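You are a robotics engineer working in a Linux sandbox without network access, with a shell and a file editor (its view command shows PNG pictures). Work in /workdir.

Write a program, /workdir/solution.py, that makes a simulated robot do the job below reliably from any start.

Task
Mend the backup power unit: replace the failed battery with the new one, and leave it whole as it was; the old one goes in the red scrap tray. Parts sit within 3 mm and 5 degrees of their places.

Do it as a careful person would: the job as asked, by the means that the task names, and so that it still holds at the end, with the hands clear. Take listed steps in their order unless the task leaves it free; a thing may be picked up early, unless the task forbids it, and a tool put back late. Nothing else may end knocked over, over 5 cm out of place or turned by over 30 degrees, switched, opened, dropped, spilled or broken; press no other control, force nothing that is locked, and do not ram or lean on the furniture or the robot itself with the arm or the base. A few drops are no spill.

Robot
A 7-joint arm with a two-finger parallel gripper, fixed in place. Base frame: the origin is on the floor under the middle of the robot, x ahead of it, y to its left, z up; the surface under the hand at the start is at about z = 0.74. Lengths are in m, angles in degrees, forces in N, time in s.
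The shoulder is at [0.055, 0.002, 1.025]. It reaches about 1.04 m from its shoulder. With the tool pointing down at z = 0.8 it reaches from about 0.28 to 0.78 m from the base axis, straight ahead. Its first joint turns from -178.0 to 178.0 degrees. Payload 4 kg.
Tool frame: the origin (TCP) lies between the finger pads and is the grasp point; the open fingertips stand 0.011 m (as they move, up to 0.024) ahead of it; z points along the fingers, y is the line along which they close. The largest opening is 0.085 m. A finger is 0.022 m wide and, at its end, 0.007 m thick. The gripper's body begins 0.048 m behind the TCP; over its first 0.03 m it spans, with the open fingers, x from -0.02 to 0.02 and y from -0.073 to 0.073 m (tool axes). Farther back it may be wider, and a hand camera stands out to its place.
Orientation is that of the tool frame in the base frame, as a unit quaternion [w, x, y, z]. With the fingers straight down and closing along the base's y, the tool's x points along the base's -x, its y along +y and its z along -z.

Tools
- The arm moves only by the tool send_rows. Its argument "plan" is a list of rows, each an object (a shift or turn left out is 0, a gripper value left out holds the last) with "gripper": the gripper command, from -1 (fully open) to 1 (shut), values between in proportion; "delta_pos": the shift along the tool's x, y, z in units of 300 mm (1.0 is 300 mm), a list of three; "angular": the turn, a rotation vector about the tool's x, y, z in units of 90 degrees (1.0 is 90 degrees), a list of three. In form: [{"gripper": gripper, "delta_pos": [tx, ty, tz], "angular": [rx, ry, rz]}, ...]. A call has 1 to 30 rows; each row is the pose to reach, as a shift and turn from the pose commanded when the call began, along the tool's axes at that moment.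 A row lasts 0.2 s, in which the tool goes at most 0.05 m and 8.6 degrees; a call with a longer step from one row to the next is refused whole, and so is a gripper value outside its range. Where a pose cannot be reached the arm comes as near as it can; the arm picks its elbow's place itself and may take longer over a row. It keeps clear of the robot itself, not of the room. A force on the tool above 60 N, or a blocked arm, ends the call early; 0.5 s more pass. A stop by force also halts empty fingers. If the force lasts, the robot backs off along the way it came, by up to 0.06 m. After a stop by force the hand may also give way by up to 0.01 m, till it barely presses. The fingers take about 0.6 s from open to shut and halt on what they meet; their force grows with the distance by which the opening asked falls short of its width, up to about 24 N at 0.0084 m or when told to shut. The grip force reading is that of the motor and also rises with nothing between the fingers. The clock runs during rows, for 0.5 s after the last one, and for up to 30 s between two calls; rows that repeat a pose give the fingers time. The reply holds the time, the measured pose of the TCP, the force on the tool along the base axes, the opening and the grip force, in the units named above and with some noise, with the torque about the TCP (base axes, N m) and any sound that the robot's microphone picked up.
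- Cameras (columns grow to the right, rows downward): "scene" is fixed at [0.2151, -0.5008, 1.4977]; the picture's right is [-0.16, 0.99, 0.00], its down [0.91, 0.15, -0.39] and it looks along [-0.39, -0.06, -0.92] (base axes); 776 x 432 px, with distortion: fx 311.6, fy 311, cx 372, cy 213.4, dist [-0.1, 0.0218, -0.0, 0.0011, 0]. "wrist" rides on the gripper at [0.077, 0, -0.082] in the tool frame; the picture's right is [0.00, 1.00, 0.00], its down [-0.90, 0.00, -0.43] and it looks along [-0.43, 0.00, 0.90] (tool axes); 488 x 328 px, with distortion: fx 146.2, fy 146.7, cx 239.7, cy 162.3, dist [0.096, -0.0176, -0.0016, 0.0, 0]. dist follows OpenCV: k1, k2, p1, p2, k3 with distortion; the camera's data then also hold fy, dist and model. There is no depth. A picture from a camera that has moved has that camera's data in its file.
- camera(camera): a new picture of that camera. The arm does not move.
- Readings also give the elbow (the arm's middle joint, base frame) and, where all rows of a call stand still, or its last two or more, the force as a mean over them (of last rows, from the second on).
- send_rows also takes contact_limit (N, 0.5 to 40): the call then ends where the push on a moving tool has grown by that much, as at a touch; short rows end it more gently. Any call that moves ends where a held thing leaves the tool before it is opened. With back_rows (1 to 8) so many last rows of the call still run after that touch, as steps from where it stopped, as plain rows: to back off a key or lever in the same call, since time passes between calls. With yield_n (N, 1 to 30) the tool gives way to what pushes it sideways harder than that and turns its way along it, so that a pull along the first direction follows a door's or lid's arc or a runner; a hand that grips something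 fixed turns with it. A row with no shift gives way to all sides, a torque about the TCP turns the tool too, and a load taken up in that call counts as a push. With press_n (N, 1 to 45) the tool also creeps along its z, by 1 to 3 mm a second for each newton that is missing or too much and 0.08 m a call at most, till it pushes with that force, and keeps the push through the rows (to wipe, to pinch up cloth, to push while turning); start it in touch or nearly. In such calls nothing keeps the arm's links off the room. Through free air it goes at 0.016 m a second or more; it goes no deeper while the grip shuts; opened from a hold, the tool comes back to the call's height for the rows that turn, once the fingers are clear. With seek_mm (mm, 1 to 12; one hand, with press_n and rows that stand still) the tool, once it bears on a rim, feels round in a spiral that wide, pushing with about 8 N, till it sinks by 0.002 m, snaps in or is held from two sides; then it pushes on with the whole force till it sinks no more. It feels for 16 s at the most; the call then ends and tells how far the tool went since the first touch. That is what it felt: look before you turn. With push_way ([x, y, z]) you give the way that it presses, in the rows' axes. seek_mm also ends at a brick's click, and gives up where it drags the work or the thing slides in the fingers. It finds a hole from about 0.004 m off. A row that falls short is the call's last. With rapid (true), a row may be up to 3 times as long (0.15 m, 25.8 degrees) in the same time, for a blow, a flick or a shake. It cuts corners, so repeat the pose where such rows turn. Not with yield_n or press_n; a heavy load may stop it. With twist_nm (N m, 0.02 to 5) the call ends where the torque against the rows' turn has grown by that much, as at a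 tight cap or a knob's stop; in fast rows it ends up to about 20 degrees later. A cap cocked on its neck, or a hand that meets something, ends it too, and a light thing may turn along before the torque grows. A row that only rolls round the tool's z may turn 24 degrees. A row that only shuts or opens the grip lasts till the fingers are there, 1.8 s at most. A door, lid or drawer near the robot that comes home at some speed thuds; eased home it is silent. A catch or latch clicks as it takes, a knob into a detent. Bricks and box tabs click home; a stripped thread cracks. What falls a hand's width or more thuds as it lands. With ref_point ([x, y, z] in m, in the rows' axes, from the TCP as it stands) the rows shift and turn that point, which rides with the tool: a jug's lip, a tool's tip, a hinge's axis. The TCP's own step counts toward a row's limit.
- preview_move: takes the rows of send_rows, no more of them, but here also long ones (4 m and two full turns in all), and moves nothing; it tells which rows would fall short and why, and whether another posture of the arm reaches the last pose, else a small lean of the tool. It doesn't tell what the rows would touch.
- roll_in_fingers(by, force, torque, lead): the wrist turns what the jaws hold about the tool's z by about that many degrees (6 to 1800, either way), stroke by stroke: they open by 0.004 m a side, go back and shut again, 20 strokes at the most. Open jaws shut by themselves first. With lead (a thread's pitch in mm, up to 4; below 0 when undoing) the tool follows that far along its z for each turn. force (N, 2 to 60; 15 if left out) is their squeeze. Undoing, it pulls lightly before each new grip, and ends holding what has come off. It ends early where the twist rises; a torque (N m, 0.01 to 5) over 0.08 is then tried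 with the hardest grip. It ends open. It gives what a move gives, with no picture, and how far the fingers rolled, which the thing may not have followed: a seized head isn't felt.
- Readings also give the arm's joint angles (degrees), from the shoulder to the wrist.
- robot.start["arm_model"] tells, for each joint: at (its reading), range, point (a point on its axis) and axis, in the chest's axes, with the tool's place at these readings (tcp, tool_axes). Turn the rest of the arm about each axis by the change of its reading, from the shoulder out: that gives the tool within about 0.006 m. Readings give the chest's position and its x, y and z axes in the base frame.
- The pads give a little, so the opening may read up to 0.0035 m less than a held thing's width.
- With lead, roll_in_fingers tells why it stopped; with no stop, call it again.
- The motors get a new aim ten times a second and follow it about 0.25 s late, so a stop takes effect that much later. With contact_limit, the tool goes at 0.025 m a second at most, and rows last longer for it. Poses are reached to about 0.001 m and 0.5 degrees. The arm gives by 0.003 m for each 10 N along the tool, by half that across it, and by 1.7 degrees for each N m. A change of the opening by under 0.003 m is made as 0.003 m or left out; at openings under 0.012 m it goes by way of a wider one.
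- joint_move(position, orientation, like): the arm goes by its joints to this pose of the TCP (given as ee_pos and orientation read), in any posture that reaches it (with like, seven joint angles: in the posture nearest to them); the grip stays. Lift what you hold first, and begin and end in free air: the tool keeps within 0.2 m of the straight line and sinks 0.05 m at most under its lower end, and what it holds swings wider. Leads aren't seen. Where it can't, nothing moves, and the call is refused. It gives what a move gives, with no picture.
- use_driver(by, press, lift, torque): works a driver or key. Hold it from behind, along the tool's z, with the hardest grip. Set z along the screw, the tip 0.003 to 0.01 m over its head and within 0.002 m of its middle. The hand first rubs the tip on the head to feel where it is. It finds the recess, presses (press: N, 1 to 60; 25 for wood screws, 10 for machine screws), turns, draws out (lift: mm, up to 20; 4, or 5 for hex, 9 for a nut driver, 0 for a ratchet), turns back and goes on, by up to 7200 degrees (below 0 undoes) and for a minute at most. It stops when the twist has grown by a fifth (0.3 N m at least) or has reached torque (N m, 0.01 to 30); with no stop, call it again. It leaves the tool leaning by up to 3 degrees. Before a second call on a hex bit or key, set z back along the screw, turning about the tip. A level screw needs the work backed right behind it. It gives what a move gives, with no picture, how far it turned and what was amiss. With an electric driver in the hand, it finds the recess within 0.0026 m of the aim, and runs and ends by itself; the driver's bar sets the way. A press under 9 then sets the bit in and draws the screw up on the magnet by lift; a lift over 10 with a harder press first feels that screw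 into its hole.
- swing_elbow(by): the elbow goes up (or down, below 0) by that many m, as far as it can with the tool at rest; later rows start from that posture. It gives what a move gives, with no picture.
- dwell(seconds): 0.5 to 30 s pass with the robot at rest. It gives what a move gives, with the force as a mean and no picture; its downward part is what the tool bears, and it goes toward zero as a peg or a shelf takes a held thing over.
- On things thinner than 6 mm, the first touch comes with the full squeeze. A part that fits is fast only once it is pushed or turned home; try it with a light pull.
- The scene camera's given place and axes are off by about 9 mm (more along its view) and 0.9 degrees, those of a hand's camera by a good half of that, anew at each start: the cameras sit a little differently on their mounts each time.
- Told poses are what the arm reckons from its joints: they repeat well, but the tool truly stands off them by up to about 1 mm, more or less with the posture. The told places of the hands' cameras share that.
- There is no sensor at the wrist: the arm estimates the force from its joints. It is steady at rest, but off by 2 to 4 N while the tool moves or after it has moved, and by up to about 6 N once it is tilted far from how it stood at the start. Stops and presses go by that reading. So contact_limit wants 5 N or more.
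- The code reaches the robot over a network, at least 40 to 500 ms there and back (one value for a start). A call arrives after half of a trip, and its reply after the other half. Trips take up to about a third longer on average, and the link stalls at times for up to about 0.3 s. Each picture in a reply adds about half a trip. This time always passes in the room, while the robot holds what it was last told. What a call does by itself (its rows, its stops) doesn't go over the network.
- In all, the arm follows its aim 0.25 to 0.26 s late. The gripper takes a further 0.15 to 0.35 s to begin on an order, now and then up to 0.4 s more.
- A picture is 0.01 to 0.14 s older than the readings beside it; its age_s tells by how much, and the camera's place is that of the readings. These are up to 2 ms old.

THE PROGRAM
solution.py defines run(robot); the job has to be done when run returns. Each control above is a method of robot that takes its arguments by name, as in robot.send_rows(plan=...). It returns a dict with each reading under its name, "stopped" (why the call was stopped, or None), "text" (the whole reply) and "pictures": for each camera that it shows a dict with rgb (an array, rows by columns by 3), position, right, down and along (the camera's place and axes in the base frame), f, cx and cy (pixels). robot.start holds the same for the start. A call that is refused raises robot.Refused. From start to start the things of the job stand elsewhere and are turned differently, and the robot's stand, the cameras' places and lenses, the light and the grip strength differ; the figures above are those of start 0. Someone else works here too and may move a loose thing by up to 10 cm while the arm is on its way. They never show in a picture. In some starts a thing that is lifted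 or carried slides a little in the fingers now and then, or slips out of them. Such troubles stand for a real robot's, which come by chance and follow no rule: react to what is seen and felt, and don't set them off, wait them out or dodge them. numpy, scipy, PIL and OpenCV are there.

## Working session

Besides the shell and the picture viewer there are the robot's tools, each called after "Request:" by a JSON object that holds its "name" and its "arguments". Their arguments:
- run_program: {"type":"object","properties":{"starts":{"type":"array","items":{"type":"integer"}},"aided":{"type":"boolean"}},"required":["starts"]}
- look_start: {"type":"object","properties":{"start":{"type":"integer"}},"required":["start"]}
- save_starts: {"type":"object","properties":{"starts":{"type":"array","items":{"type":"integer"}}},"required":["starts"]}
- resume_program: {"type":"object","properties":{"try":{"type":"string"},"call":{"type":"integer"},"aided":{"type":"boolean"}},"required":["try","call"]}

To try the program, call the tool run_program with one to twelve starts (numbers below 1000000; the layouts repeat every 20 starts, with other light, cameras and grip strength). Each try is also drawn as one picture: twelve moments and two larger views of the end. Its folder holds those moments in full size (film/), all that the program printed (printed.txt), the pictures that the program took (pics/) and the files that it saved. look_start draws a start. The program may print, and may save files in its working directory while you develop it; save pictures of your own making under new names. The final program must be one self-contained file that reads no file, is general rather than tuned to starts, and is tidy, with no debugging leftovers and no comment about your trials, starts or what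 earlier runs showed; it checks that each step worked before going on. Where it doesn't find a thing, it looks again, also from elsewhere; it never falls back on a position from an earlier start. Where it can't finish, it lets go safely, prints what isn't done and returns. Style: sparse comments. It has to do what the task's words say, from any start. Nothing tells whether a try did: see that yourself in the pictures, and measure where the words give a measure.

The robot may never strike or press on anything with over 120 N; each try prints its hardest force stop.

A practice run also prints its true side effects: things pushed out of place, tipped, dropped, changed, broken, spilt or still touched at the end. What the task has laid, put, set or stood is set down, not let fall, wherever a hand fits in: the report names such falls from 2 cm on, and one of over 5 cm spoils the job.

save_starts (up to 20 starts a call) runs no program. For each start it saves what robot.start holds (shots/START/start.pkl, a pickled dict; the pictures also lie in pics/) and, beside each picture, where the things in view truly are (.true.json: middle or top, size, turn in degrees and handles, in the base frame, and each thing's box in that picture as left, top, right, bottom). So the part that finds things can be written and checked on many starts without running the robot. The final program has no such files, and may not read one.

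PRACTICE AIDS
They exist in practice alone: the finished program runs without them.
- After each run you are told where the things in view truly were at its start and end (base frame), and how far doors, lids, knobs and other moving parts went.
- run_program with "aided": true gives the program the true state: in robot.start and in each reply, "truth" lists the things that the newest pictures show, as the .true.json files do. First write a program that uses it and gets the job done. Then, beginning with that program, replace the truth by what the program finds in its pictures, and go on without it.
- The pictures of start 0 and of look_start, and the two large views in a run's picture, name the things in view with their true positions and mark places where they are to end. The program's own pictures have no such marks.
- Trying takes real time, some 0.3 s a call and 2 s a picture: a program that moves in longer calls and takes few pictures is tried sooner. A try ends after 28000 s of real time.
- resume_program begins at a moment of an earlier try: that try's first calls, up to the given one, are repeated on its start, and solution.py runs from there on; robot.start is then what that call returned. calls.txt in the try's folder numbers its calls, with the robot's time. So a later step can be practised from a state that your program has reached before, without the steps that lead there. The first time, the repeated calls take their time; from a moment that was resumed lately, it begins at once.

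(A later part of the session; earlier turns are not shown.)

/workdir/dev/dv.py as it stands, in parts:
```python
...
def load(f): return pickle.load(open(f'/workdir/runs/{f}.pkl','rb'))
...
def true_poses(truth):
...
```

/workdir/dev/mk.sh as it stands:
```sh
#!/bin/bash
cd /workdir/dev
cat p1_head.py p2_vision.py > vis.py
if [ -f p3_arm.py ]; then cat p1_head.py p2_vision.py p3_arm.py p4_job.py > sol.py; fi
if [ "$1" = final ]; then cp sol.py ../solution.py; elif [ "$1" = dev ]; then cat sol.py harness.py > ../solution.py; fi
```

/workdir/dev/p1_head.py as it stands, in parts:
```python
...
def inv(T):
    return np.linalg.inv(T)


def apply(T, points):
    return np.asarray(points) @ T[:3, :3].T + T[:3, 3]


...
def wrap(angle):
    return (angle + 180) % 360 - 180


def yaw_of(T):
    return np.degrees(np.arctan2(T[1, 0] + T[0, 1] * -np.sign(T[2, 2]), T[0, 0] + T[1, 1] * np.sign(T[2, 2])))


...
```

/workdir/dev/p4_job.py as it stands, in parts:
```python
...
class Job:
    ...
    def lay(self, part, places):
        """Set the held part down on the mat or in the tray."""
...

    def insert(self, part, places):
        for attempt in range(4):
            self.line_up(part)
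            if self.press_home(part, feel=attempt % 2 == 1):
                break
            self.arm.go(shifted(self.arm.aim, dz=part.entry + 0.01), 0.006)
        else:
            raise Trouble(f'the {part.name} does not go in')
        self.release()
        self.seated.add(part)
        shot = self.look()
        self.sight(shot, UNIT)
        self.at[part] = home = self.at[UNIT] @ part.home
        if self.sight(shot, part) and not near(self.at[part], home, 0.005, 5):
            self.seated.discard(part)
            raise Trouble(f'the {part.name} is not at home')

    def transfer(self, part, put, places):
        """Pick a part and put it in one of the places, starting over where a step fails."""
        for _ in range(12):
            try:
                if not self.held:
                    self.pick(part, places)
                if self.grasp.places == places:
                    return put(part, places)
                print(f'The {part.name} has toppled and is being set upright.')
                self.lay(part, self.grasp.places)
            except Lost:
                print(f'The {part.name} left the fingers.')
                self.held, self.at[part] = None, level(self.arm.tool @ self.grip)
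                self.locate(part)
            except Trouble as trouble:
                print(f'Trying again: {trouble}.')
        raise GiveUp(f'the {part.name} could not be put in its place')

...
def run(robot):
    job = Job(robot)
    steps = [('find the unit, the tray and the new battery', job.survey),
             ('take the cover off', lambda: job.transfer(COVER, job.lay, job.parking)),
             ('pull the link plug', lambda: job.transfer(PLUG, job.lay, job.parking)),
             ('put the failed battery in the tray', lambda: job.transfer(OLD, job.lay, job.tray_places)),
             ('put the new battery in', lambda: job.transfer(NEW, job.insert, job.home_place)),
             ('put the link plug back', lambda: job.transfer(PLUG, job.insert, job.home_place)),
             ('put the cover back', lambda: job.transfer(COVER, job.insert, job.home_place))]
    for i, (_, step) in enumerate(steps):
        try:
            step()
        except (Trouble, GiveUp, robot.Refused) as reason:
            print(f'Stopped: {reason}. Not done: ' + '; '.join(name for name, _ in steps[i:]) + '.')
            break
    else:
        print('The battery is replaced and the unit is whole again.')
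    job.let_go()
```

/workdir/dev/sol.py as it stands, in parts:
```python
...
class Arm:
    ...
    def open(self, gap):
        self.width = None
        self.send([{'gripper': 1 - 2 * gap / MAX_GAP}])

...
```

Request:
{"name": "run_program", "arguments": {"starts": [3,11,16,19], "aided": true}}

```text
start 3: the program ran to its end; ended at 239 s after 140 calls; force stops 0; side effects: none; picture: runs/016_start3/film.png
truly, at the start (base frame, m): new battery middle [0.291, -0.332, 0.772], turned -75.0 degrees; battery cover middle [0.413, -0.273, 0.83], turned -135.0 degrees; red scrap tray top [0.592, -0.094, 0.75], turned 45.0 degrees; backup power unit middle [0.44, -0.246, 0.784], turned -135.0 degrees; green job board middle [0.399, -0.23, 0.743], turned -135.0 degrees; red scrap tray middle [0.592, -0.094, 0.758], turned -135.0 degrees; backup power leaflet middle [0.721, -0.409, 0.873], turned -124.0 degrees
truly, at the end (base frame, m): new battery middle [0.291, -0.332, 0.772], turned -75.0 degrees; battery link plug middle [0.435, -0.251, 0.807], turned -135.0 degrees; battery cover middle [0.346, -0.15, 0.76], turned -135.0 degrees; failed battery middle [0.412, -0.274, 0.778], turned -135.0 degrees; red scrap tray top [0.592, -0.094, 0.75], turned 45.0 degrees; backup power unit middle [0.44, -0.246, 0.784], turned -135.0 degrees; green job board middle [0.4, -0.23, 0.743], turned -135.0 degrees; red scrap tray middle [0.592, -0.094, 0.758], turned -135.0 degrees; backup power leaflet middle [0.721, -0.409, 0.873], turned -124.0 degrees
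TOPPLED -90
The link plug has toppled and is being set upright.
The link plug has toppled and is being set upright.
BACK IN
TOPPLED 0
BACK IN

start 11: the program ran to its end; ended at 194 s after 105 calls; force stops 0; side effects: none; picture: runs/016_start11/film.png
truly, at the start (base frame, m): new battery middle [0.33, -0.47, 0.772], turned -98.0 degrees; battery cover middle [0.484, -0.273, 0.83], turned -135.0 degrees; red scrap tray top [0.663, -0.094, 0.75], turned 45.0 degrees; backup power unit middle [0.511, -0.246, 0.784], turned -135.0 degrees; green job board middle [0.47, -0.23, 0.743], turned -135.0 degrees; backup power leaflet middle [0.638, -0.482, 0.873], turned -138.0 degrees
truly, at the end (base frame, m): new battery middle [0.33, -0.47, 0.772], turned -98.0 degrees; battery link plug middle [0.506, -0.251, 0.807], turned -135.0 degrees; battery cover middle [0.388, -0.179, 0.76], turned -135.0 degrees; failed battery middle [0.483, -0.274, 0.778], turned -135.0 degrees; red scrap tray top [0.663, -0.094, 0.75], turned 45.0 degrees; backup power unit middle [0.511, -0.246, 0.784], turned -135.0 degrees; green job board middle [0.47, -0.23, 0.743], turned -135.0 degrees; backup power leaflet middle [0.638, -0.482, 0.873], turned -138.0 degrees; red scrap tray middle [0.663, -0.094, 0.758], turned -135.0 degrees
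TOPPLED 0
BACK IN
TOPPLED 0
BACK IN

start 16: the program ran to its end; ended at 377 s after 230 calls; force stops 0; side effects: none; picture: runs/016_start16/film.png
truly, at the start (base frame, m): new battery middle [0.456, -0.486, 0.772], turned 50.0 degrees; battery cover middle [0.59, -0.308, 0.83], turned -135.0 degrees; red scrap tray top [0.769, -0.13, 0.75], turned 45.0 degrees
truly, at the end (base frame, m): new battery middle [0.456, -0.486, 0.772], turned 50.0 degrees; battery link plug middle [0.612, -0.286, 0.807], turned -135.0 degrees; battery cover middle [0.481, -0.227, 0.76], turned -135.0 degrees; failed battery middle [0.589, -0.309, 0.778], turned -135.0 degrees; red scrap tray top [0.769, -0.13, 0.75], turned 45.0 degrees; backup power unit middle [0.617, -0.281, 0.784], turned -135.0 degrees; green job board middle [0.576, -0.265, 0.743], turned -135.0 degrees; red scrap tray middle [0.769, -0.13, 0.758], turned -135.0 degrees; backup power leaflet middle [0.881, -0.42, 0.873], turned -141.0 degrees
TOPPLED 0
BACK IN
TOPPLED 90
FLIPPED -180
The link plug has toppled and is being set upright.
The link plug left the fingers.
The link plug has toppled and is being set upright.
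The link plug left the fingers.
Trying again: the link plug is not where the hand came down.
The link plug has toppled and is being set upright.
The link plug has toppled and is being set upright.
The link plug left the fingers.
BACK IN

start 19: the program ran to its end; ended at 304 s after 168 calls; force stops 0; side effects: none; picture: runs/016_start19/film.png
truly, at the start (base frame, m): new battery middle [0.344, -0.49, 0.772], turned -154.0 degrees; battery cover middle [0.484, -0.414, 0.83], turned -135.0 degrees; red scrap tray top [0.663, -0.236, 0.75], turned 45.0 degrees
truly, at the end (base frame, m): new battery middle [0.344, -0.49, 0.772], turned -154.0 degrees; battery link plug middle [0.506, -0.393, 0.807], turned -135.0 degrees; battery cover middle [0.402, -0.306, 0.76], turned -135.0 degrees; failed battery middle [0.483, -0.415, 0.778], turned -135.0 degrees; red scrap tray top [0.663, -0.236, 0.75], turned 45.0 degrees; backup power unit middle [0.511, -0.388, 0.784], turned -135.0 degrees; green job board middle [0.47, -0.371, 0.743], turned -135.0 degrees; red scrap tray middle [0.663, -0.236, 0.758], turned -135.0 degrees; backup power leaflet middle [0.698, -0.603, 0.873], turned -127.0 degrees
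TOPPLED 0
BACK IN
TOPPLED -90
FLIPPED 180
The link plug has toppled and is being set upright.
The link plug has toppled and is being set upright.
BACK IN
```

```bash
cd /workdir/runs; sed -n '/FLIPPED/,/BACK IN/p' 016_start16/log.txt | grep -v ' shot ' | cut -c1-190 | head -120
```

```text
FLIPPED -180
== pick link plug
     grasp [-0.   -7.67 -6.7 ] [-90. -35.  -0.] 0.0736 0.085 4.4s
  #106 t169 n2  (152.3 133.3 122.8 y-56.0 t-0.2) F [0.0, -0.7, -0.8] gap 0.0848 0.1 j3 -15 j7 -8  
  #107 t173 n18  (142.9 134.2 123.0 y-179.8 t-0.1) F [0.7, 0.8, 0.1] gap 0.0848 0.0 j3 16 j7 -114  
  #108 t175 n6  (143.1 134.5 123.2 y-179.6 t-34.9) F [1.0, -0.2, -0.2] gap 0.0848 0.1 [-36  39  -9  98 -44  42 -72]  
     track link plug True good 0.99/38 dev 0.24 (150.6 135.1 11.5 y89.9 t-0.0) err(0.1 -0.1 0.5 y-0.2 T180)
  #110 t176 n2  (142.6 134.9 123.4 y179.9 t-34.9) F [1.1, -0.6, 0.2] gap 0.0848 0.0 [-36  39  -9  99 -44  41 -72]  
  #111 t181 n22 cont=12 (142.9 135.7 18.1 y179.9 t-34.9) F [2.1, 0.2, 1.3] gap 0.0848 0.1 [-40  52 -16 101 -50  28 -60]  
     track link plug True good 0.94/32 dev 0.52 (151.7 135.4 11.5 y89.3 t-0.0) err(0.7 0.9 0.5 y-0.8 T180)
  #113 t182 n2  (144.1 135.4 18.3 y179.3 t-35.0) F [1.6, -0.5, 0.5] gap 0.0848 0.0 [-40  52 -16 101 -50  28 -60]  
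  #114 t184 n1  (144.0 135.0 18.6 y179.3 t-35.0) F [1.6, -0.2, 3.0] gap 0.074 28.3 [-40  52 -16 101 -50  28 -60]  
  #115 t186 n5  (143.9 135.2 38.7 y179.5 t-34.9) F [2.0, -1.0, -0.2] gap 0.074 28.4 [-40  49 -15 101 -49  30 -62]  
The link plug has toppled and is being set upright.
== lay link plug
  #116 t188 n5  (144.1 135.5 117.0 y179.3 t-34.9) F [0.9, 0.2, -1.2] gap 0.074 28.9 [-36  40 -10 100 -45  40 -72]  
  #117 t189 n6  (144.3 134.8 116.6 y179.1 t-0.1) F [1.3, -0.1, -0.6] gap 0.074 28.4 j3 17 j7 -114  
  #118 t190 n2  (138.7 145.1 117.1 y179.7 t-0.1) F [2.0, 0.2, -0.8] gap 0.074 28.5 j3 17 j7 -114  
  #119 t193 n9  (138.3 144.8 116.6 y179.9 t-55.0) F [0.3, 0.8, -0.8] gap 0.074 29.0 [  13   77   32   32   10  113 -128]  
     grip good 0.94/15 dev 2.19 [-1.26  0.34 10.22] [89.94 -0.15 34.97] (130.7 145.2 110.0 y90.1 t90.0) err(-0.1 -0.0 0.0 y87.0 T90) !!!
  #121 t194 n2  (138.6 144.8 116.6 y179.9 t-55.0) F [0.4, 0.7, -0.5] gap 0.074 28.7 [  13   77   32   32   10  113 -128]  
  #122 t196 n22 cont=9 (139.0 144.5 83.8 y179.9 t-55.0) F [0.1, 1.0, 0.4] gap 0.0632 0.0 [  13   80   32   31    8  111 -129]  stopped in row 7: the held thing left the tool; the commanded p
The link plug left the fingers.
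== locate link plug
  #123 t197 n3  (139.1 144.4 135.6 y-179.9 t-55.0) F [0.3, -0.2, -1.0] gap 0.0 22.1 [  13   76   33   31   10  115 -126]  
  #124 t199 n9  (138.7 144.8 135.5 y-179.9 t-0.1) F [1.1, -0.5, -0.2] gap 0.0853 0.0 j3 19 j7 -113  
  #125 t203 n18  (131.2 145.1 200.7 y-57.0 t-0.0) F [0.0, 0.9, -0.9] gap 0.0853 0.1 j3 -12 j7 -6  
  #126 t204 n2  (131.2 145.1 200.4 y-57.0 t-0.0) F [0.0, 1.2, -0.9] gap 0.0853 0.0 j3 -12 j7 -6  
     spot link plug True 1.0s ('(131.8 146.3 11.5 y89.8 t0.0)', 'err(-0.0 -0.4 0.5 y13.6 T90) !!!')
== pick link plug
     grasp [ 0.    0.   23.26] [  0.   0. 180.] 0.022 0.034 0.0s
  #128 t210 n21  (132.1 145.7 122.8 y89.9 t-0.0) F [1.0, -0.5, 0.7] gap 0.0343 0.0 j3 -46 j7 119  
     track link plug True good 0.99/41 dev 0.29 (132.1 146.0 11.0 y89.7 t90.0) err(0.4 -0.5 0.0 y13.6 T90) !!!
     grasp [ 0.   -7.67 15.2 ] [-90.  35. 180.] 0.0736 0.085 2.2s
  #130 t214 n2  (132.2 145.9 122.9 y89.7 t-0.0) F [0.8, -0.7, 0.9] gap 0.0853 0.0 j3 -46 j7 119  
  #131 t218 n14  (117.0 146.1 122.4 y-0.5 t-0.1) F [2.1, 0.3, 0.3] gap 0.0853 0.0 j3 -24 j7 43  
  #132 t220 n9  (116.7 146.6 122.9 y-0.1 t-54.8) F [1.1, 0.2, 0.4] gap 0.0853 0.1 [-79  66 -63 106   0  25  87]  
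     track link plug True good 0.88/31 dev 0.25 (132.0 146.6 11.0 y89.6 t90.0) err(-0.1 -0.1 0.0 y13.4 T90) !!!
  #134 t221 n2  (116.7 146.8 122.8 y-0.7 t-54.7) F [0.6, -0.5, 0.3] gap 0.0853 0.1 [-79  66 -63 106   0  24  86]  
  #135 t226 n22 cont=12 (117.0 146.1 18.9 y-0.7 t-54.7) F [2.5, -0.8, 2.8] gap 0.0853 0.0 [-77  79 -58 104   6  18  92]  
     track link plug True good 0.92/31 dev 0.15 (132.1 145.8 11.0 y89.6 t90.0) err(0.5 -0.5 0.0 y13.5 T90) !!!
  #137 t227 n2  (117.0 146.1 19.1 y-0.7 t-54.7) F [2.6, -0.8, 3.0] gap 0.0853 0.1 [-77  78 -58 105   6  18  92]  
  #138 t229 n1  (116.7 145.6 19.1 y-0.3 t-55.3) F [1.8, -0.1, 5.1] gap 0.074 28.7 [-77  79 -58 104   6  19  92]  
  #139 t230 n5  (117.6 145.8 39.5 y-0.3 t-55.0) F [1.1, -0.6, 0.4] gap 0.074 29.4 [-77  76 -59 105   5  19  91]  
The link plug has toppled and is being set upright.
== lay link plug
  #140 t232 n5  (117.1 146.3 117.4 y-0.4 t-55.2) F [1.5, -1.0, -1.8] gap 0.074 28.6 [-79  68 -64 105   2  24  86]  
  #141 t235 n9  (117.2 146.0 117.6 y-0.6 t-0.2) F [1.9, 0.0, -0.5] gap 0.074 29.1 j3 -23 j7 44  
  #142 t236 n3  (159.2 135.4 124.1 y-0.1 t-0.2) F [0.9, -0.5, 0.3] gap 0.074 28.5 j3 -23 j7 42  
  #143 t238 n6  (159.0 134.5 125.4 y-0.4 t-34.6) F [0.9, 0.7, -0.8] gap 0.074 28.7 [ -1  63 -10  44  30 101  38]  
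     grip good 0.89/17 dev 1.02 [ 1.6  -0.21 17.19] [-90.23  -0.4  145.25] (150.5 135.2 110.4 y90.0 t0.2) err(0.0 -0.1 0.4 y-0.2 T0)
  #145 t239 n2  (158.9 134.4 125.3 y-0.4 t-34.5) F [0.8, 0.5, -0.6] gap 0.074 28.9 [ -1  63 -10  44  30 101  38]  
  #146 t243 n22 cont=9 (160.3 134.4 41.1 y-0.4 t-34.8) F [0.5, 1.7, -0.4] gap 0.0516 2.2 [-1 69 -9 47 30 93 34]  stopped in row 20: the force on the tool changed by as much as was ask
The link plug left the fingers.
== locate link plug
  #147 t245 n4  (159.5 134.3 123.0 y-0.4 t-34.9) F [0.8, 1.1, -1.0] gap 0.0 21.0 [ -1  63  -8  44  29 101  38]  
  #148 t246 n6  (160.0 134.9 123.5 y-0.2 t-0.3) F [1.5, -0.5, -0.7] gap 0.0853 0.0 j3 -21 j7 43  
  #149 t249 n9  (151.6 134.8 199.9 y-56.1 t-0.1) F [1.0, 0.6, -1.4] gap 0.0853 0.0 j3 -8 j7 -4  
  #150 t250 n2  (151.6 134.7 199.6 y-56.0 t-0.1) F [1.0, 0.8, -1.5] gap 0.0853 0.0 j3 -8 j7 -4  
     spot link plug True 0.7s ('(148.5 148.4 11.0 y88.6 t90.0)', 'err(0.3 0.8 0.0 y-6.6 T90) !!!')
== pick link plug
     grasp [ 0.    8.49 10.19] [ -90.  -55. -180.] 0.0736 0.085 1.3s
  #152 t253 n2  (151.6 134.6 199.7 y-56.0 t-0.1) F [0.9, 0.5, -1.2] gap 0.0853 0.1 j3 -8 j7 -4  
  #153 t255 n9  (158.5 148.3 122.3 y-1.3 t-0.2) F [0.4, -0.1, 1.0] gap 0.0853 0.0 j3 -21 j7 41  
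  #154 t257 n6  (159.0 148.3 122.7 y-1.3 t-35.1) F [0.5, 0.9, -0.2] gap 0.0853 0.1 [  0  62  -9  47  29 100  36]  
     track link plug True good 0.97/29 dev 0.24 (148.0 147.5 11.0 y88.3 t90.0) err(0.6 -0.1 0.0 y-6.9 T90) !!!
  #156 t258 n2  (157.8 147.4 122.8 y-1.3 t-35.1) F [0.8, 1.4, 0.0] gap 0.0853 0.1 [  0  62  -9  47  29 100  36]  
  #157 t263 n22 cont=12 (157.6 147.0 19.5 y-1.8 t-35.2) F [-1.1, -0.3, 1.4] gap 0.0853 0.0 [ 0 70 -8 49 28 91 32]  
     track link plug False good 0.31/4 dev 4.56 (148.0 147.5 11.0 y88.3 t90.0) err(37.6 53.9 0.0 y-3.9 T90) !!!
Trying again: the link plug is not where the hand came down.
== pick link plug
     grasp [ 0.    8.49 10.19] [ -90.  -55. -180.] 0.0736 0.085 1.3s
  #159 t266 n4  (157.9 147.6 123.7 y-1.8 t-35.0) F [-0.3, 0.1, 0.2] gap 0.0853 0.0 [  0  62  -8  47  28 100  36]  
  #160 t267 n2  (157.8 147.6 123.2 y-1.8 t-35.1) F [-0.6, 0.1, -0.1] gap 0.0853 0.0 [  0  62  -8  47  28 100  36]  
     track link plug False good 0.00/0 dev 20.00 (148.0 147.5 11.0 y88.3 t90.0) err(37.6 53.9 0.0 y-3.9 T90) !!!
     spot link plug True 0.2s ('(82.6 135.8 11.0 y76.0 t90.0)', 'err(-0.5 -0.6 0.0 y-16.1 T90) !!!')
     grasp [-0.   19.48  4.25] [-180.    0.  -90.] 0.0145 0.026500000000000003 1.9s
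  #162 t271 n6  (157.5 147.4 123.2 y-1.5 t-0.3) F [0.1, 0.5, 0.0] gap 0.0265 0.0 j3 -22 j7 40  
  #163 t275 n15  (86.9 134.5 122.9 y-104.2 t-0.3) F [1.9, 1.3, 0.6] gap 0.0265 0.1 j3 6 j7 -39  
  #164 t276 n2  (86.9 134.5 122.8 y-104.2 t-0.3) F [1.9, 1.6, 0.7] gap 0.0265 0.1 j3 6 j7 -39  
     track link plug True good 0.93/38 dev 0.31 (83.3 135.5 11.0 y77.6 t90.0) err(0.2 -0.3 0.0 y-14.6 T90) !!!
  #166 t277 n2  (87.3 134.7 123.2 y-102.3 t-0.1) F [1.6, 1.2, 0.5] gap 0.0265 0.1 j3 5 j7 -37  
  #167 t281 n20 cont=12 (86.9 135.0 30.4 y-102.3 t-0.1) F [0.6, 0.4, 0.9] gap 0.0265 0.1 j3 5 j7 -36  
     track link plug True good 0.98/35 dev 0.20 (83.0 135.8 11.0 y77.6 t90.0) err(-0.2 -0.3 -0.0 y-14.6 T90) !!!
  #169 t283 n1  (87.7 134.0 30.6 y-102.3 t-0.1) F [-0.2, 0.6, 0.7] gap 0.014 29.1 j3 5 j7 -36  
  #170 t284 n5  (87.2 134.4 50.8 y-102.3 t-0.1) F [-0.1, 0.7, -1.8] gap 0.014 28.7 j3 5 j7 -36  
The link plug has toppled and is being set upright.
== lay link plug
  #171 t286 n5  (87.4 134.7 129.0 y-102.3 t-0.1) F [0.9, 1.3, -0.4] gap 0.014 28.3 j3 4 j7 -38  
  #172 t287 n3  (136.7 134.2 127.9 y-89.9 t-0.2) F [0.6, -0.5, -0.7] gap 0.014 29.2 j3 1 j7 -32  
     grip good 1.00/17 dev 0.82 [-0.51  4.86 19.57] [-179.9    -0.11  -90.06] (131.7 135.0 108.8 y89.9 t89.9) err(-0.1 -0.5 -0.2 y-16.3 T90) !!!
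  #174 t292 n22 cont=9 (136.4 133.9 30.8 y-90.0 t-0.2) F [0.3, -0.2, 5.8] gap 0.014 29.3 j3 1 j7 -31  
  #175 t294 n1  (136.4 133.9 30.7 y-90.0 t-0.2) F [0.8, -0.5, 1.3] gap 0.0267 0.1 j3 1 j7 -31  
  #176 t295 n4  (136.4 135.3 120.2 y-90.0 t-0.2) F [0.9, 0.6, -0.6] gap 0.0267 0.2 j3 2 j7 -32  
     track link plug True good 0.92/38 dev 0.31 (132.1 134.4 11.0 y89.7 t90.0) err(0.5 -0.7 0.0 y-9.4 T90) !!!
== pick link plug
     grasp [ 0.    8.49 10.19] [ -90.  -55. -180.] 0.0736 0.085 1.2s
  #178 t298 n2  (136.4 135.2 119.9 y-90.0 t-0.2) F [0.9, 0.6, -0.8] gap 0.0853 0.1 j3 2 j7 -32  
  #179 t301 n13  (142.0 134.3 122.7 y-0.3 t-0.1) F [0.9, 0.3, 0.1] gap 0.0853 0.1 j3 -20 j7 45  
  #180 t303 n6  (142.2 134.5 122.8 y-0.3 t-34.9) F [0.3, 1.2, -0.5] gap 0.0853 0.1 [-2 61 -7 49 29 98 38]  
     track link plug True good 0.97/29 dev 0.24 (131.9 134.1 11.0 y89.4 t90.0) err(0.6 -0.9 0.0 y-9.7 T90) !!!
  #182 t308 n22 cont=12 (142.1 133.7 19.8 y-0.3 t-34.9) F [0.5, 0.7, 1.4] gap 0.0853 0.0 [-2 69 -7 52 29 88 34]  
     track link plug True good 0.81/12 dev 0.73 (131.2 134.0 11.0 y87.4 t90.0) err(0.2 -1.6 0.0 y-11.7 T90) !!!
  #184 t309 n2  (140.7 133.5 19.4 y-2.6 t-34.9) F [1.0, 0.6, 0.6] gap 0.0853 0.1 [-2 69 -6 50 28 89 33]  
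  #185 t311 n1  (140.9 133.6 19.6 y-2.5 t-34.9) F [1.1, 0.8, 0.6] gap 0.0745 28.7 [-2 69 -6 50 28 89 33]  
  #186 t312 n5  (141.1 133.2 39.8 y-2.5 t-34.9) F [0.5, 0.3, -2.0] gap 0.0745 28.5 [-3 68 -8 50 29 91 33]  
The link plug has toppled and is being set upright.
== lay link plug
  #187 t314 n5  (141.4 133.4 118.4 y-2.5 t-34.9) F [0.4, 0.1, -1.9] gap 0.0745 28.5 [-2 62 -8 48 28 98 37]  
  #188 t316 n6  (141.6 133.3 118.1 y-2.4 t-0.3) F [-0.3, 0.1, -0.2] gap 0.0745 28.9 j3 -20 j7 42  
  #189 t321 n23  (140.2 143.9 119.1 y-165.0 t-0.4) F [0.8, -0.2, 0.3] gap 0.0745 28.7 j3 22 j7 -96  
  #190 t322 n3  (140.4 144.9 119.2 y-179.8 t-0.1) F [1.1, 0.8, -0.1] gap 0.0745 28.3 j3 25 j7 -108  
  #191 t325 n9  (139.7 144.6 118.5 y-179.7 t-55.3) F [-0.2, 1.5, -0.7] gap 0.0745 28.4 [  14   78   39   32    4  113 -125]  
     grip good 0.60/9 dev 5.96 [-2.77  0.03 12.59] [ -90.27    0.04 -124.91] (130.4 144.9 109.6 y-89.6 t0.3) err(-0.0 -0.4 -0.4 y0.3 T3)
  #193 t326 n2  (140.4 145.1 118.6 y179.8 t-55.2) F [-0.4, 1.1, -0.9] gap 0.0745 28.5 [  14   78   39   30    4  114 -125]  
  #194 t329 n22 cont=9 (140.2 145.7 62.2 y179.5 t-55.1) F [-0.5, 0.2, 0.0] gap 0.0556 3.4 [  14   82   38   31    2  110 -129]  stopped in row 12: the held thing left the tool; the commanded
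The link plug left the fingers.
== locate link plug
  #195 t330 n3  (140.4 146.3 123.4 y179.7 t-55.0) F [0.4, 0.4, -0.7] gap 0.0 21.3 [  14   77   39   32    4  114 -125]  
  #196 t333 n9  (140.2 146.1 122.8 y179.4 t-0.2) F [0.8, 0.6, -0.1] gap 0.0853 0.0 j3 26 j7 -109  
```

```bash
cd /workdir/dev; python - <<'E'
s=open('p4_job.py').read()
s=s.replace("    def insert(self, part, places):\n","    def insert(self, part):\n")
s=s.replace("def transfer(self, part, put, places):","def transfer(self, part, places):")
s=s.replace('''                if self.grasp.places == places:
                    return put(part, places)
''','''                if self.grasp.places == places:
                    return self.insert(part) if places == self.home_place else self.lay(part, places)
''')
s=s.replace("job.lay, job.","job.").replace("job.insert, job.","job.")
open('p4_job.py','w').write(s)
s=open('scenA.py').read()
s=s.replace("job.lay, job.","job.").replace("job.insert, job.","job.")
open('scenA.py','w').write(s)
E
./mk.sh dev; tail -22 p4_job.py
```

```text
        self.held = None
        self.arm.move(self.arm.within_reach(at_height(self.arm.tool, max(self.arm.tool[2, 3], MAT_Z + 0.22))))


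def run(robot):
    job = Job(robot)
    steps = [('find the unit, the tray and the new battery', job.survey),
             ('take the cover off', lambda: job.transfer(COVER, job.parking)),
             ('pull the link plug', lambda: job.transfer(PLUG, job.parking)),
             ('put the failed battery in the tray', lambda: job.transfer(OLD, job.tray_places)),
             ('put the new battery in', lambda: job.transfer(NEW, job.home_place)),
             ('put the link plug back', lambda: job.transfer(PLUG, job.home_place)),
             ('put the cover back', lambda: job.transfer(COVER, job.home_place))]
    for i, (_, step) in enumerate(steps):
        try:
            step()
        except (Trouble, GiveUp, robot.Refused) as reason:
            print(f'Stopped: {reason}. Not done: ' + '; '.join(name for name, _ in steps[i:]) + '.')
            break
    else:
        print('The battery is replaced and the unit is whole again.')
    job.let_go()
```

Request:
{"name": "run_program", "arguments": {"starts": [20,21,22,24,25,26,27,28,29,30,31,32], "aided": true}}

```text
start 20: the program ran to its end; ended at 182 s after 121 calls; force stops 0; side effects: none; picture: runs/017_start20/film.png
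truly, at the start (base frame, m): new battery middle [-0.012, -0.455, 0.772], turned 95.0 degrees; battery cover middle [0.099, -0.535, 0.83], turned -180.0 degrees; red scrap tray top [0.352, -0.535, 0.75], turned 0.0 degrees; green job board middle [0.12, -0.495, 0.743], turned -180.0 degrees; backup power unit middle [0.138, -0.535, 0.784], turned -180.0 degrees
truly, at the end (base frame, m): battery cover middle [0.099, -0.535, 0.83], turned -180.0 degrees; failed battery middle [0.352, -0.536, 0.776], turned -180.0 degrees; red scrap tray top [0.352, -0.535, 0.75], turned 0.0 degrees; backup power unit middle [0.137, -0.535, 0.784], turned -180.0 degrees; green job board middle [0.12, -0.495, 0.743], turned -180.0 degrees; red scrap tray middle [0.352, -0.535, 0.758], turned 180.0 degrees; backup power leaflet middle [0.183, -0.848, 0.873], turned 173.0 degrees
The new battery left the fingers.
The battery is replaced and the unit is whole again.

start 21: the program ran to its end; ended at 177 s after 118 calls; force stops 0; side effects: none; picture: runs/017_start21/film.png
truly, at the start (base frame, m): new battery middle [0.056, -0.552, 0.772], turned 106.0 degrees; battery cover middle [0.249, -0.535, 0.83], turned -180.0 degrees; red scrap tray top [0.502, -0.535, 0.75], turned 0.0 degrees
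truly, at the end (base frame, m): battery cover middle [0.249, -0.535, 0.83], turned 180.0 degrees; failed battery middle [0.502, -0.534, 0.776], turned -180.0 degrees; red scrap tray top [0.502, -0.535, 0.75], turned 0.0 degrees; backup power unit middle [0.287, -0.535, 0.784], turned -180.0 degrees; green job board middle [0.27, -0.495, 0.743], turned -180.0 degrees; red scrap tray middle [0.502, -0.535, 0.758], turned 180.0 degrees; backup power leaflet middle [0.367, -0.825, 0.873], turned 165.0 degrees
The battery is replaced and the unit is whole again.

start 22: the program ran to its end; ended at 178 s after 117 calls; force stops 0; side effects: none; picture: runs/017_start22/film.png
truly, at the start (base frame, m): new battery middle [0.242, -0.381, 0.772], turned 25.0 degrees; battery cover middle [0.448, -0.308, 0.83], turned -135.0 degrees; red scrap tray top [0.627, -0.13, 0.75], turned 45.0 degrees; green job board middle [0.435, -0.265, 0.743], turned -135.0 degrees; backup power unit middle [0.475, -0.281, 0.784], turned -135.0 degrees
truly, at the end (base frame, m): battery cover middle [0.448, -0.308, 0.83], turned -135.0 degrees; failed battery middle [0.626, -0.13, 0.776], turned -134.0 degrees; red scrap tray top [0.627, -0.13, 0.75], turned 45.0 degrees; backup power unit middle [0.476, -0.281, 0.784], turned -135.0 degrees; green job board middle [0.435, -0.265, 0.743], turned -135.0 degrees; backup power leaflet middle [0.692, -0.415, 0.873], turned -139.0 degrees; red scrap tray middle [0.627, -0.13, 0.758], turned -135.0 degrees
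Trying again: the link plug is not where the hand came down.
The battery is replaced and the unit is whole again.

start 24: the program ran to its end; ended at 174 s after 109 calls; force stops 0; side effects: none; picture: runs/017_start24/film.png
truly, at the start (base frame, m): new battery middle [0.046, -0.684, 0.772], turned 12.0 degrees; battery cover middle [0.249, -0.635, 0.83], turned -180.0 degrees; red scrap tray top [0.502, -0.635, 0.75], turned 0.0 degrees
truly, at the end (base frame, m): battery cover middle [0.249, -0.635, 0.83], turned 180.0 degrees; failed battery middle [0.502, -0.618, 0.776], turned -180.0 degrees; red scrap tray top [0.502, -0.635, 0.75], turned 0.0 degrees; backup power unit middle [0.288, -0.635, 0.784], turned -180.0 degrees; green job board middle [0.27, -0.595, 0.743], turned -180.0 degrees; backup power leaflet middle [0.273, -0.916, 0.873], turned 168.0 degrees; red scrap tray middle [0.502, -0.635, 0.758], turned 180.0 degrees
The battery is replaced and the unit is whole again.

start 25: the program ran to its end; ended at 171 s after 118 calls; force stops 0; side effects: none; picture: runs/017_start25/film.png
truly, at the start (base frame, m): new battery middle [0.25, -0.424, 0.772], turned -111.0 degrees; battery cover middle [0.448, -0.308, 0.83], turned -135.0 degrees; red scrap tray top [0.627, -0.13, 0.75], turned 45.0 degrees; backup power unit middle [0.475, -0.281, 0.784], turned -135.0 degrees; green job board middle [0.435, -0.265, 0.743], turned -135.0 degrees
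truly, at the end (base frame, m): battery cover middle [0.448, -0.308, 0.83], turned -135.0 degrees; failed battery middle [0.627, -0.13, 0.776], turned -135.0 degrees; red scrap tray top [0.627, -0.13, 0.75], turned 45.0 degrees; backup power unit middle [0.476, -0.281, 0.784], turned -135.0 degrees; green job board middle [0.435, -0.265, 0.743], turned -135.0 degrees; red scrap tray middle [0.627, -0.13, 0.758], turned -135.0 degrees; backup power leaflet middle [0.752, -0.409, 0.873], turned -142.0 degrees
Trying again: the link plug is not where the hand came down.
The battery is replaced and the unit is whole again.

start 26: the program ran to its end; ended at 207 s after 133 calls; force stops 0; side effects: none; picture: runs/017_start26/film.png
truly, at the start (base frame, m): new battery middle [0.025, -0.527, 0.772], turned -45.0 degrees; battery cover middle [0.199, -0.485, 0.83], turned -180.0 degrees; red scrap tray top [0.452, -0.485, 0.75], turned 0.0 degrees; backup power unit middle [0.238, -0.485, 0.784], turned -180.0 degrees; green job board middle [0.22, -0.445, 0.743], turned -180.0 degrees
truly, at the end (base frame, m): battery cover middle [0.199, -0.485, 0.83], turned -180.0 degrees; failed battery middle [0.452, -0.485, 0.776], turned -180.0 degrees; red scrap tray top [0.452, -0.485, 0.75], turned 0.0 degrees; backup power unit middle [0.238, -0.485, 0.784], turned -180.0 degrees; green job board middle [0.22, -0.445, 0.743], turned -180.0 degrees; backup power leaflet middle [0.28, -0.781, 0.873], turned 171.0 degrees; red scrap tray middle [0.452, -0.485, 0.758], turned 180.0 degrees
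The new battery left the fingers.
Trying again: the link plug is not where the hand came down.
The battery is replaced and the unit is whole again.

start 27: the program ran to its end; ended at 257 s after 142 calls; force stops 0; side effects: none; picture: runs/017_start27/film.png
truly, at the start (base frame, m): new battery middle [0.353, -0.429, 0.772], turned 92.0 degrees; battery cover middle [0.448, -0.308, 0.83], turned -135.0 degrees; red scrap tray top [0.627, -0.129, 0.75], turned 45.0 degrees; green job board middle [0.435, -0.265, 0.743], turned -135.0 degrees; backup power unit middle [0.476, -0.281, 0.784], turned -135.0 degrees
truly, at the end (base frame, m): battery cover middle [0.448, -0.308, 0.83], turned -135.0 degrees; failed battery middle [0.627, -0.13, 0.776], turned -135.0 degrees; red scrap tray top [0.627, -0.129, 0.75], turned 45.0 degrees; backup power unit middle [0.476, -0.281, 0.784], turned -135.0 degrees; green job board middle [0.435, -0.265, 0.743], turned -135.0 degrees; red scrap tray middle [0.627, -0.129, 0.758], turned -135.0 degrees; backup power leaflet middle [0.744, -0.436, 0.873], turned -137.0 degrees
Trying again: the link plug is not where the hand came down.
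The link plug has toppled and is being set upright.
The battery is replaced and the unit is whole again.

start 28: the program ran to its end; ended at 171 s after 118 calls; force stops 0; side effects: none; picture: runs/017_start28/film.png
truly, at the start (base frame, m): new battery middle [0.415, -0.579, 0.772], turned -66.0 degrees; battery cover middle [0.554, -0.414, 0.83], turned -135.0 degrees; red scrap tray top [0.733, -0.236, 0.75], turned 45.0 degrees; backup power unit middle [0.582, -0.387, 0.784], turned -135.0 degrees; green job board middle [0.541, -0.371, 0.743], turned -135.0 degrees; red scrap tray middle [0.733, -0.236, 0.758], turned -135.0 degrees
truly, at the end (base frame, m): battery cover middle [0.554, -0.415, 0.83], turned -135.0 degrees; backup power unit middle [0.582, -0.387, 0.784], turned -135.0 degrees; green job board middle [0.541, -0.371, 0.743], turned -135.0 degrees; backup power leaflet middle [0.746, -0.607, 0.873], turned -138.0 degrees; red scrap tray middle [0.733, -0.236, 0.758], turned -135.0 degrees
The battery is replaced and the unit is whole again.

start 29: the program ran to its end; ended at 168 s after 113 calls; force stops 0; side effects: none; picture: runs/017_start29/film.png
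truly, at the start (base frame, m): new battery middle [0.247, -0.417, 0.772], turned 77.0 degrees; battery cover middle [0.448, -0.308, 0.83], turned -135.0 degrees; red scrap tray top [0.627, -0.13, 0.75], turned 45.0 degrees; backup power unit middle [0.475, -0.281, 0.784], turned -135.0 degrees; green job board middle [0.435, -0.265, 0.743], turned -135.0 degrees; backup power leaflet middle [0.648, -0.498, 0.873], turned -141.0 degrees; red scrap tray middle [0.627, -0.13, 0.758], turned -135.0 degrees
truly, at the end (base frame, m): battery cover middle [0.448, -0.309, 0.83], turned -135.0 degrees; failed battery middle [0.627, -0.13, 0.776], turned -135.0 degrees; red scrap tray top [0.627, -0.13, 0.75], turned 45.0 degrees; backup power unit middle [0.476, -0.281, 0.784], turned -135.0 degrees; green job board middle [0.435, -0.265, 0.743], turned -135.0 degrees; backup power leaflet middle [0.648, -0.498, 0.873], turned -141.0 degrees; red scrap tray middle [0.627, -0.13, 0.758], turned -135.0 degrees
The battery is replaced and the unit is whole again.

start 30: the program ran to its end; ended at 241 s after 122 calls; force stops 0; side effects: none; picture: runs/017_start30/film.png
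truly, at the start (base frame, m): new battery middle [0.341, -0.513, 0.772], turned 97.0 degrees; battery cover middle [0.484, -0.414, 0.83], turned -135.0 degrees; red scrap tray top [0.663, -0.236, 0.75], turned 45.0 degrees; backup power unit middle [0.511, -0.387, 0.784], turned -135.0 degrees; red scrap tray middle [0.663, -0.236, 0.758], turned -135.0 degrees; green job board middle [0.47, -0.371, 0.743], turned -135.0 degrees
truly, at the end (base frame, m): battery cover middle [0.484, -0.415, 0.83], turned -135.0 degrees; failed battery middle [0.663, -0.236, 0.776], turned -135.0 degrees; red scrap tray top [0.663, -0.236, 0.75], turned 45.0 degrees; backup power unit middle [0.511, -0.387, 0.784], turned -135.0 degrees; green job board middle [0.47, -0.371, 0.743], turned -135.0 degrees; backup power leaflet middle [0.74, -0.507, 0.873], turned -134.0 degrees; red scrap tray middle [0.663, -0.236, 0.758], turned -135.0 degrees
The cover left the fingers.
The battery is replaced and the unit is whole again.

start 31: the program ran to its end; ended at 169 s after 106 calls; force stops 0; side effects: none; picture: runs/017_start31/film.png
truly, at the start (base frame, m): new battery middle [0.33, -0.47, 0.772], turned -98.0 degrees; battery cover middle [0.484, -0.273, 0.83], turned -135.0 degrees; red scrap tray top [0.663, -0.094, 0.75], turned 45.0 degrees; green job board middle [0.47, -0.23, 0.743], turned -135.0 degrees; backup power unit middle [0.511, -0.246, 0.784], turned -135.0 degrees; backup power leaflet middle [0.638, -0.482, 0.873], turned -138.0 degrees
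truly, at the end (base frame, m): battery cover middle [0.484, -0.273, 0.83], turned -135.0 degrees; failed battery middle [0.662, -0.094, 0.776], turned -135.0 degrees; red scrap tray top [0.663, -0.094, 0.75], turned 45.0 degrees; backup power unit middle [0.511, -0.246, 0.784], turned -135.0 degrees; green job board middle [0.47, -0.23, 0.743], turned -135.0 degrees; backup power leaflet middle [0.638, -0.482, 0.873], turned -138.0 degrees; red scrap tray middle [0.663, -0.094, 0.758], turned -135.0 degrees
The battery is replaced and the unit is whole again.

start 32: the program ran to its end; ended at 205 s after 124 calls; force stops 0; side effects: none; picture: runs/017_start32/film.png
truly, at the start (base frame, m): new battery middle [0.281, -0.429, 0.772], turned -142.0 degrees; battery cover middle [0.484, -0.273, 0.83], turned -135.0 degrees; red scrap tray top [0.663, -0.094, 0.75], turned 45.0 degrees
truly, at the end (base frame, m): battery cover middle [0.484, -0.273, 0.83], turned -135.0 degrees; failed battery middle [0.661, -0.094, 0.776], turned -135.0 degrees; backup power unit middle [0.511, -0.246, 0.784], turned -135.0 degrees; green job board middle [0.47, -0.23, 0.743], turned -135.0 degrees; backup power leaflet middle [0.753, -0.415, 0.873], turned -147.0 degrees; red scrap tray middle [0.663, -0.094, 0.758], turned -135.0 degrees
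The cover left the fingers.
The battery is replaced and the unit is whole again.
```

```bash
cd /workdir/dev; cat > chk.py <<'E'
import sys,glob,pickle,re,numpy as np
from dv import *
for run in sys.argv[1:]:
    last={}
    for f in sorted(glob.glob(run+'/s[0-9]*.pkl')):
        d=pickle.load(open(f,'rb'))
        for t in d['truth'] or []:
            if 'centre' in t: last[t['name']]=t
    log=open(run+'/log.txt').read()
    out=run.split('/')[-1]+':'
    if last:
        U=true_poses(last.values())['unit']
        for n in ('new battery','battery link plug','failed battery'):
            t=last[n]; p=apply(inv(U),t['centre'])*1000
            out+=' %s(%.0f %.0f %.0f y%.0f t%.0f)'%(n[:3],*p,wrap(t['yaw']+180-yaw_of(U)),t['tilt'])
    F=[abs(float(m)) for m in re.findall(r'F \[[-\d.]+, [-\d.]+, ([-\d.]+)\]',log)]
    print(out,'snaps',log.count(' snap'),'seek',log.count('seek='),'maxF %.0f'%max(F),'locate',log.count('== locate'),'!!!',len([l for l in log.split('\n') if '!!!' in l]))
    for l in log.split('\n'):
        if '!!!' in l and ' False ' not in l and not ('plug' in l and 'T90' in l) and not ('grip' in l and 'T90' in l): print('      ',l.strip()[:170])
E
python chk.py ../runs/017_*
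```

```text
017_start20: new(-0 -1 32 y0 t0) bat(32 0 61 y0 t0) fai(254 -1 30 y0 t0) snaps 2 seek 0 maxF 21 locate 1 !!! 1
       spot power unit True 0.6s ('(0.0 0.0 0.0 y0.0 t0.0)', 'err(-1.5 3.8 -0.0 y0.0 T0) !!!')
017_start21: new(1 -1 32 y0 t0) bat(32 0 61 y0 t0) fai(254 1 30 y0 t0) snaps 2 seek 0 maxF 21 locate 0 !!! 1
       spot power unit True 0.5s ('(0.0 0.0 0.0 y-0.0 t0.0)', 'err(10.6 -5.7 0.0 y-0.8 T0) !!!')
017_start22: new(-2 -1 32 y0 t0) bat(30 -0 61 y0 t0) fai(251 1 30 y1 t0) snaps 2 seek 0 maxF 24 locate 0 !!! 3
       spot power unit True 0.6s ('(-0.0 0.0 0.0 y-0.0 t0.0)', 'err(-6.0 2.3 -0.0 y-0.2 T0) !!!')
017_start24: new(-0 -1 32 y0 t0) bat(31 0 61 y0 t0) fai(253 17 30 y0 t0) snaps 2 seek 0 maxF 18 locate 0 !!! 1
       spot power unit True 0.5s ('(-0.0 0.0 0.0 y0.0 t0.0)', 'err(-4.5 -3.9 -0.0 y0.1 T0) !!!')
017_start25: new(-1 -0 32 y0 t0) bat(31 1 61 y0 t0) fai(252 -0 30 y0 t0) snaps 2 seek 0 maxF 26 locate 0 !!! 5
       spot power unit True 0.6s ('(0.0 -0.0 0.0 y0.0 t0.0)', 'err(4.1 -0.9 -0.0 y0.4 T0) !!!')
       track link plug True good 0.88/27 dev 1.34 (131.2 121.9 24.5 y-90.1 t12.9) err(1.7 -2.3 13.5 y-0.0 T0) !!!
       track link plug True good 0.87/26 dev 0.49 (131.6 122.4 24.5 y-90.8 t12.9) err(1.6 -1.9 13.5 y-0.9 T0) !!!
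017_start26: new(-1 0 32 y0 t0) bat(31 0 61 y0 t0) fai(253 0 30 y0 t0) snaps 2 seek 0 maxF 26 locate 1 !!! 5
       spot power unit True 0.5s ('(0.0 -0.0 0.0 y0.0 t0.0)', 'err(-1.6 4.3 0.0 y0.2 T0) !!!')
       track link plug True good 0.92/28 dev 1.33 (130.7 122.7 22.9 y-90.2 t11.8) err(-1.4 -2.4 11.9 y-0.3 T0) !!!
       track link plug True good 0.87/26 dev 0.47 (130.8 122.6 22.9 y-90.5 t11.8) err(-1.4 -2.4 11.9 y-0.6 T0) !!!
       track link plug True good 0.90/28 dev 0.35 (131.2 127.9 10.6 y-90.0 t2.1) err(-1.0 2.9 -0.4 y-0.1 T0) !!!
       track cover True good 0.64/22 dev 0.38 (0.6 3.1 84.0 y-0.4 t0.0) err(-0.8 2.9 0.0 y-0.5 T0) !!!
017_start27: new(-1 -0 32 y0 t0) bat(31 1 61 y0 t0) fai(252 -0 30 y0 t0) snaps 2 seek 0 maxF 24 locate 0 !!! 5
017_start28: new(-2 1 32 y0 t0) bat(30 0 61 y0 t0) fai(254 1 30 y-1 t0) snaps 2 seek 0 maxF 28 locate 0 !!! 1
       track scrap tray True good 0.92/23 dev 0.36 (253.6 4.7 -0.0 y-0.1 t0.0) err(-1.2 2.7 0.0 y-0.7 T0) !!!
017_start29: new(-1 -0 32 y0 t0) bat(31 1 61 y0 t0) fai(252 -0 30 y0 t0) snaps 2 seek 0 maxF 23 locate 0 !!! 1
       spot power unit True 0.6s ('(-0.0 0.0 0.0 y0.0 t0.0)', 'err(-4.9 2.2 -0.0 y-0.3 T0) !!!')
017_start30: new(-0 -1 32 y0 t0) bat(31 -1 61 y0 t0) fai(253 -1 30 y0 t0) snaps 2 seek 0 maxF 20 locate 1 !!! 0
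017_start31: new(-0 -1 32 y0 t0) bat(32 -0 61 y0 t0) fai(253 1 30 y0 t0) snaps 2 seek 0 maxF 26 locate 0 !!! 1
       spot power unit True 0.6s ('(-0.0 0.0 0.0 y-0.0 t0.0)', 'err(6.3 6.8 0.0 y0.0 T0) !!!')
017_start32: new(-0 -1 32 y0 t0) bat(32 -0 61 y0 t0) fai(252 1 30 y0 t0) snaps 2 seek 0 maxF 22 locate 1 !!! 1
       spot new battery True 0.5s ('(-252.4 32.6 26.0 y-7.0 t0.0)', 'err(-1.2 3.8 -0.0 y-0.7 T0) !!!')
```

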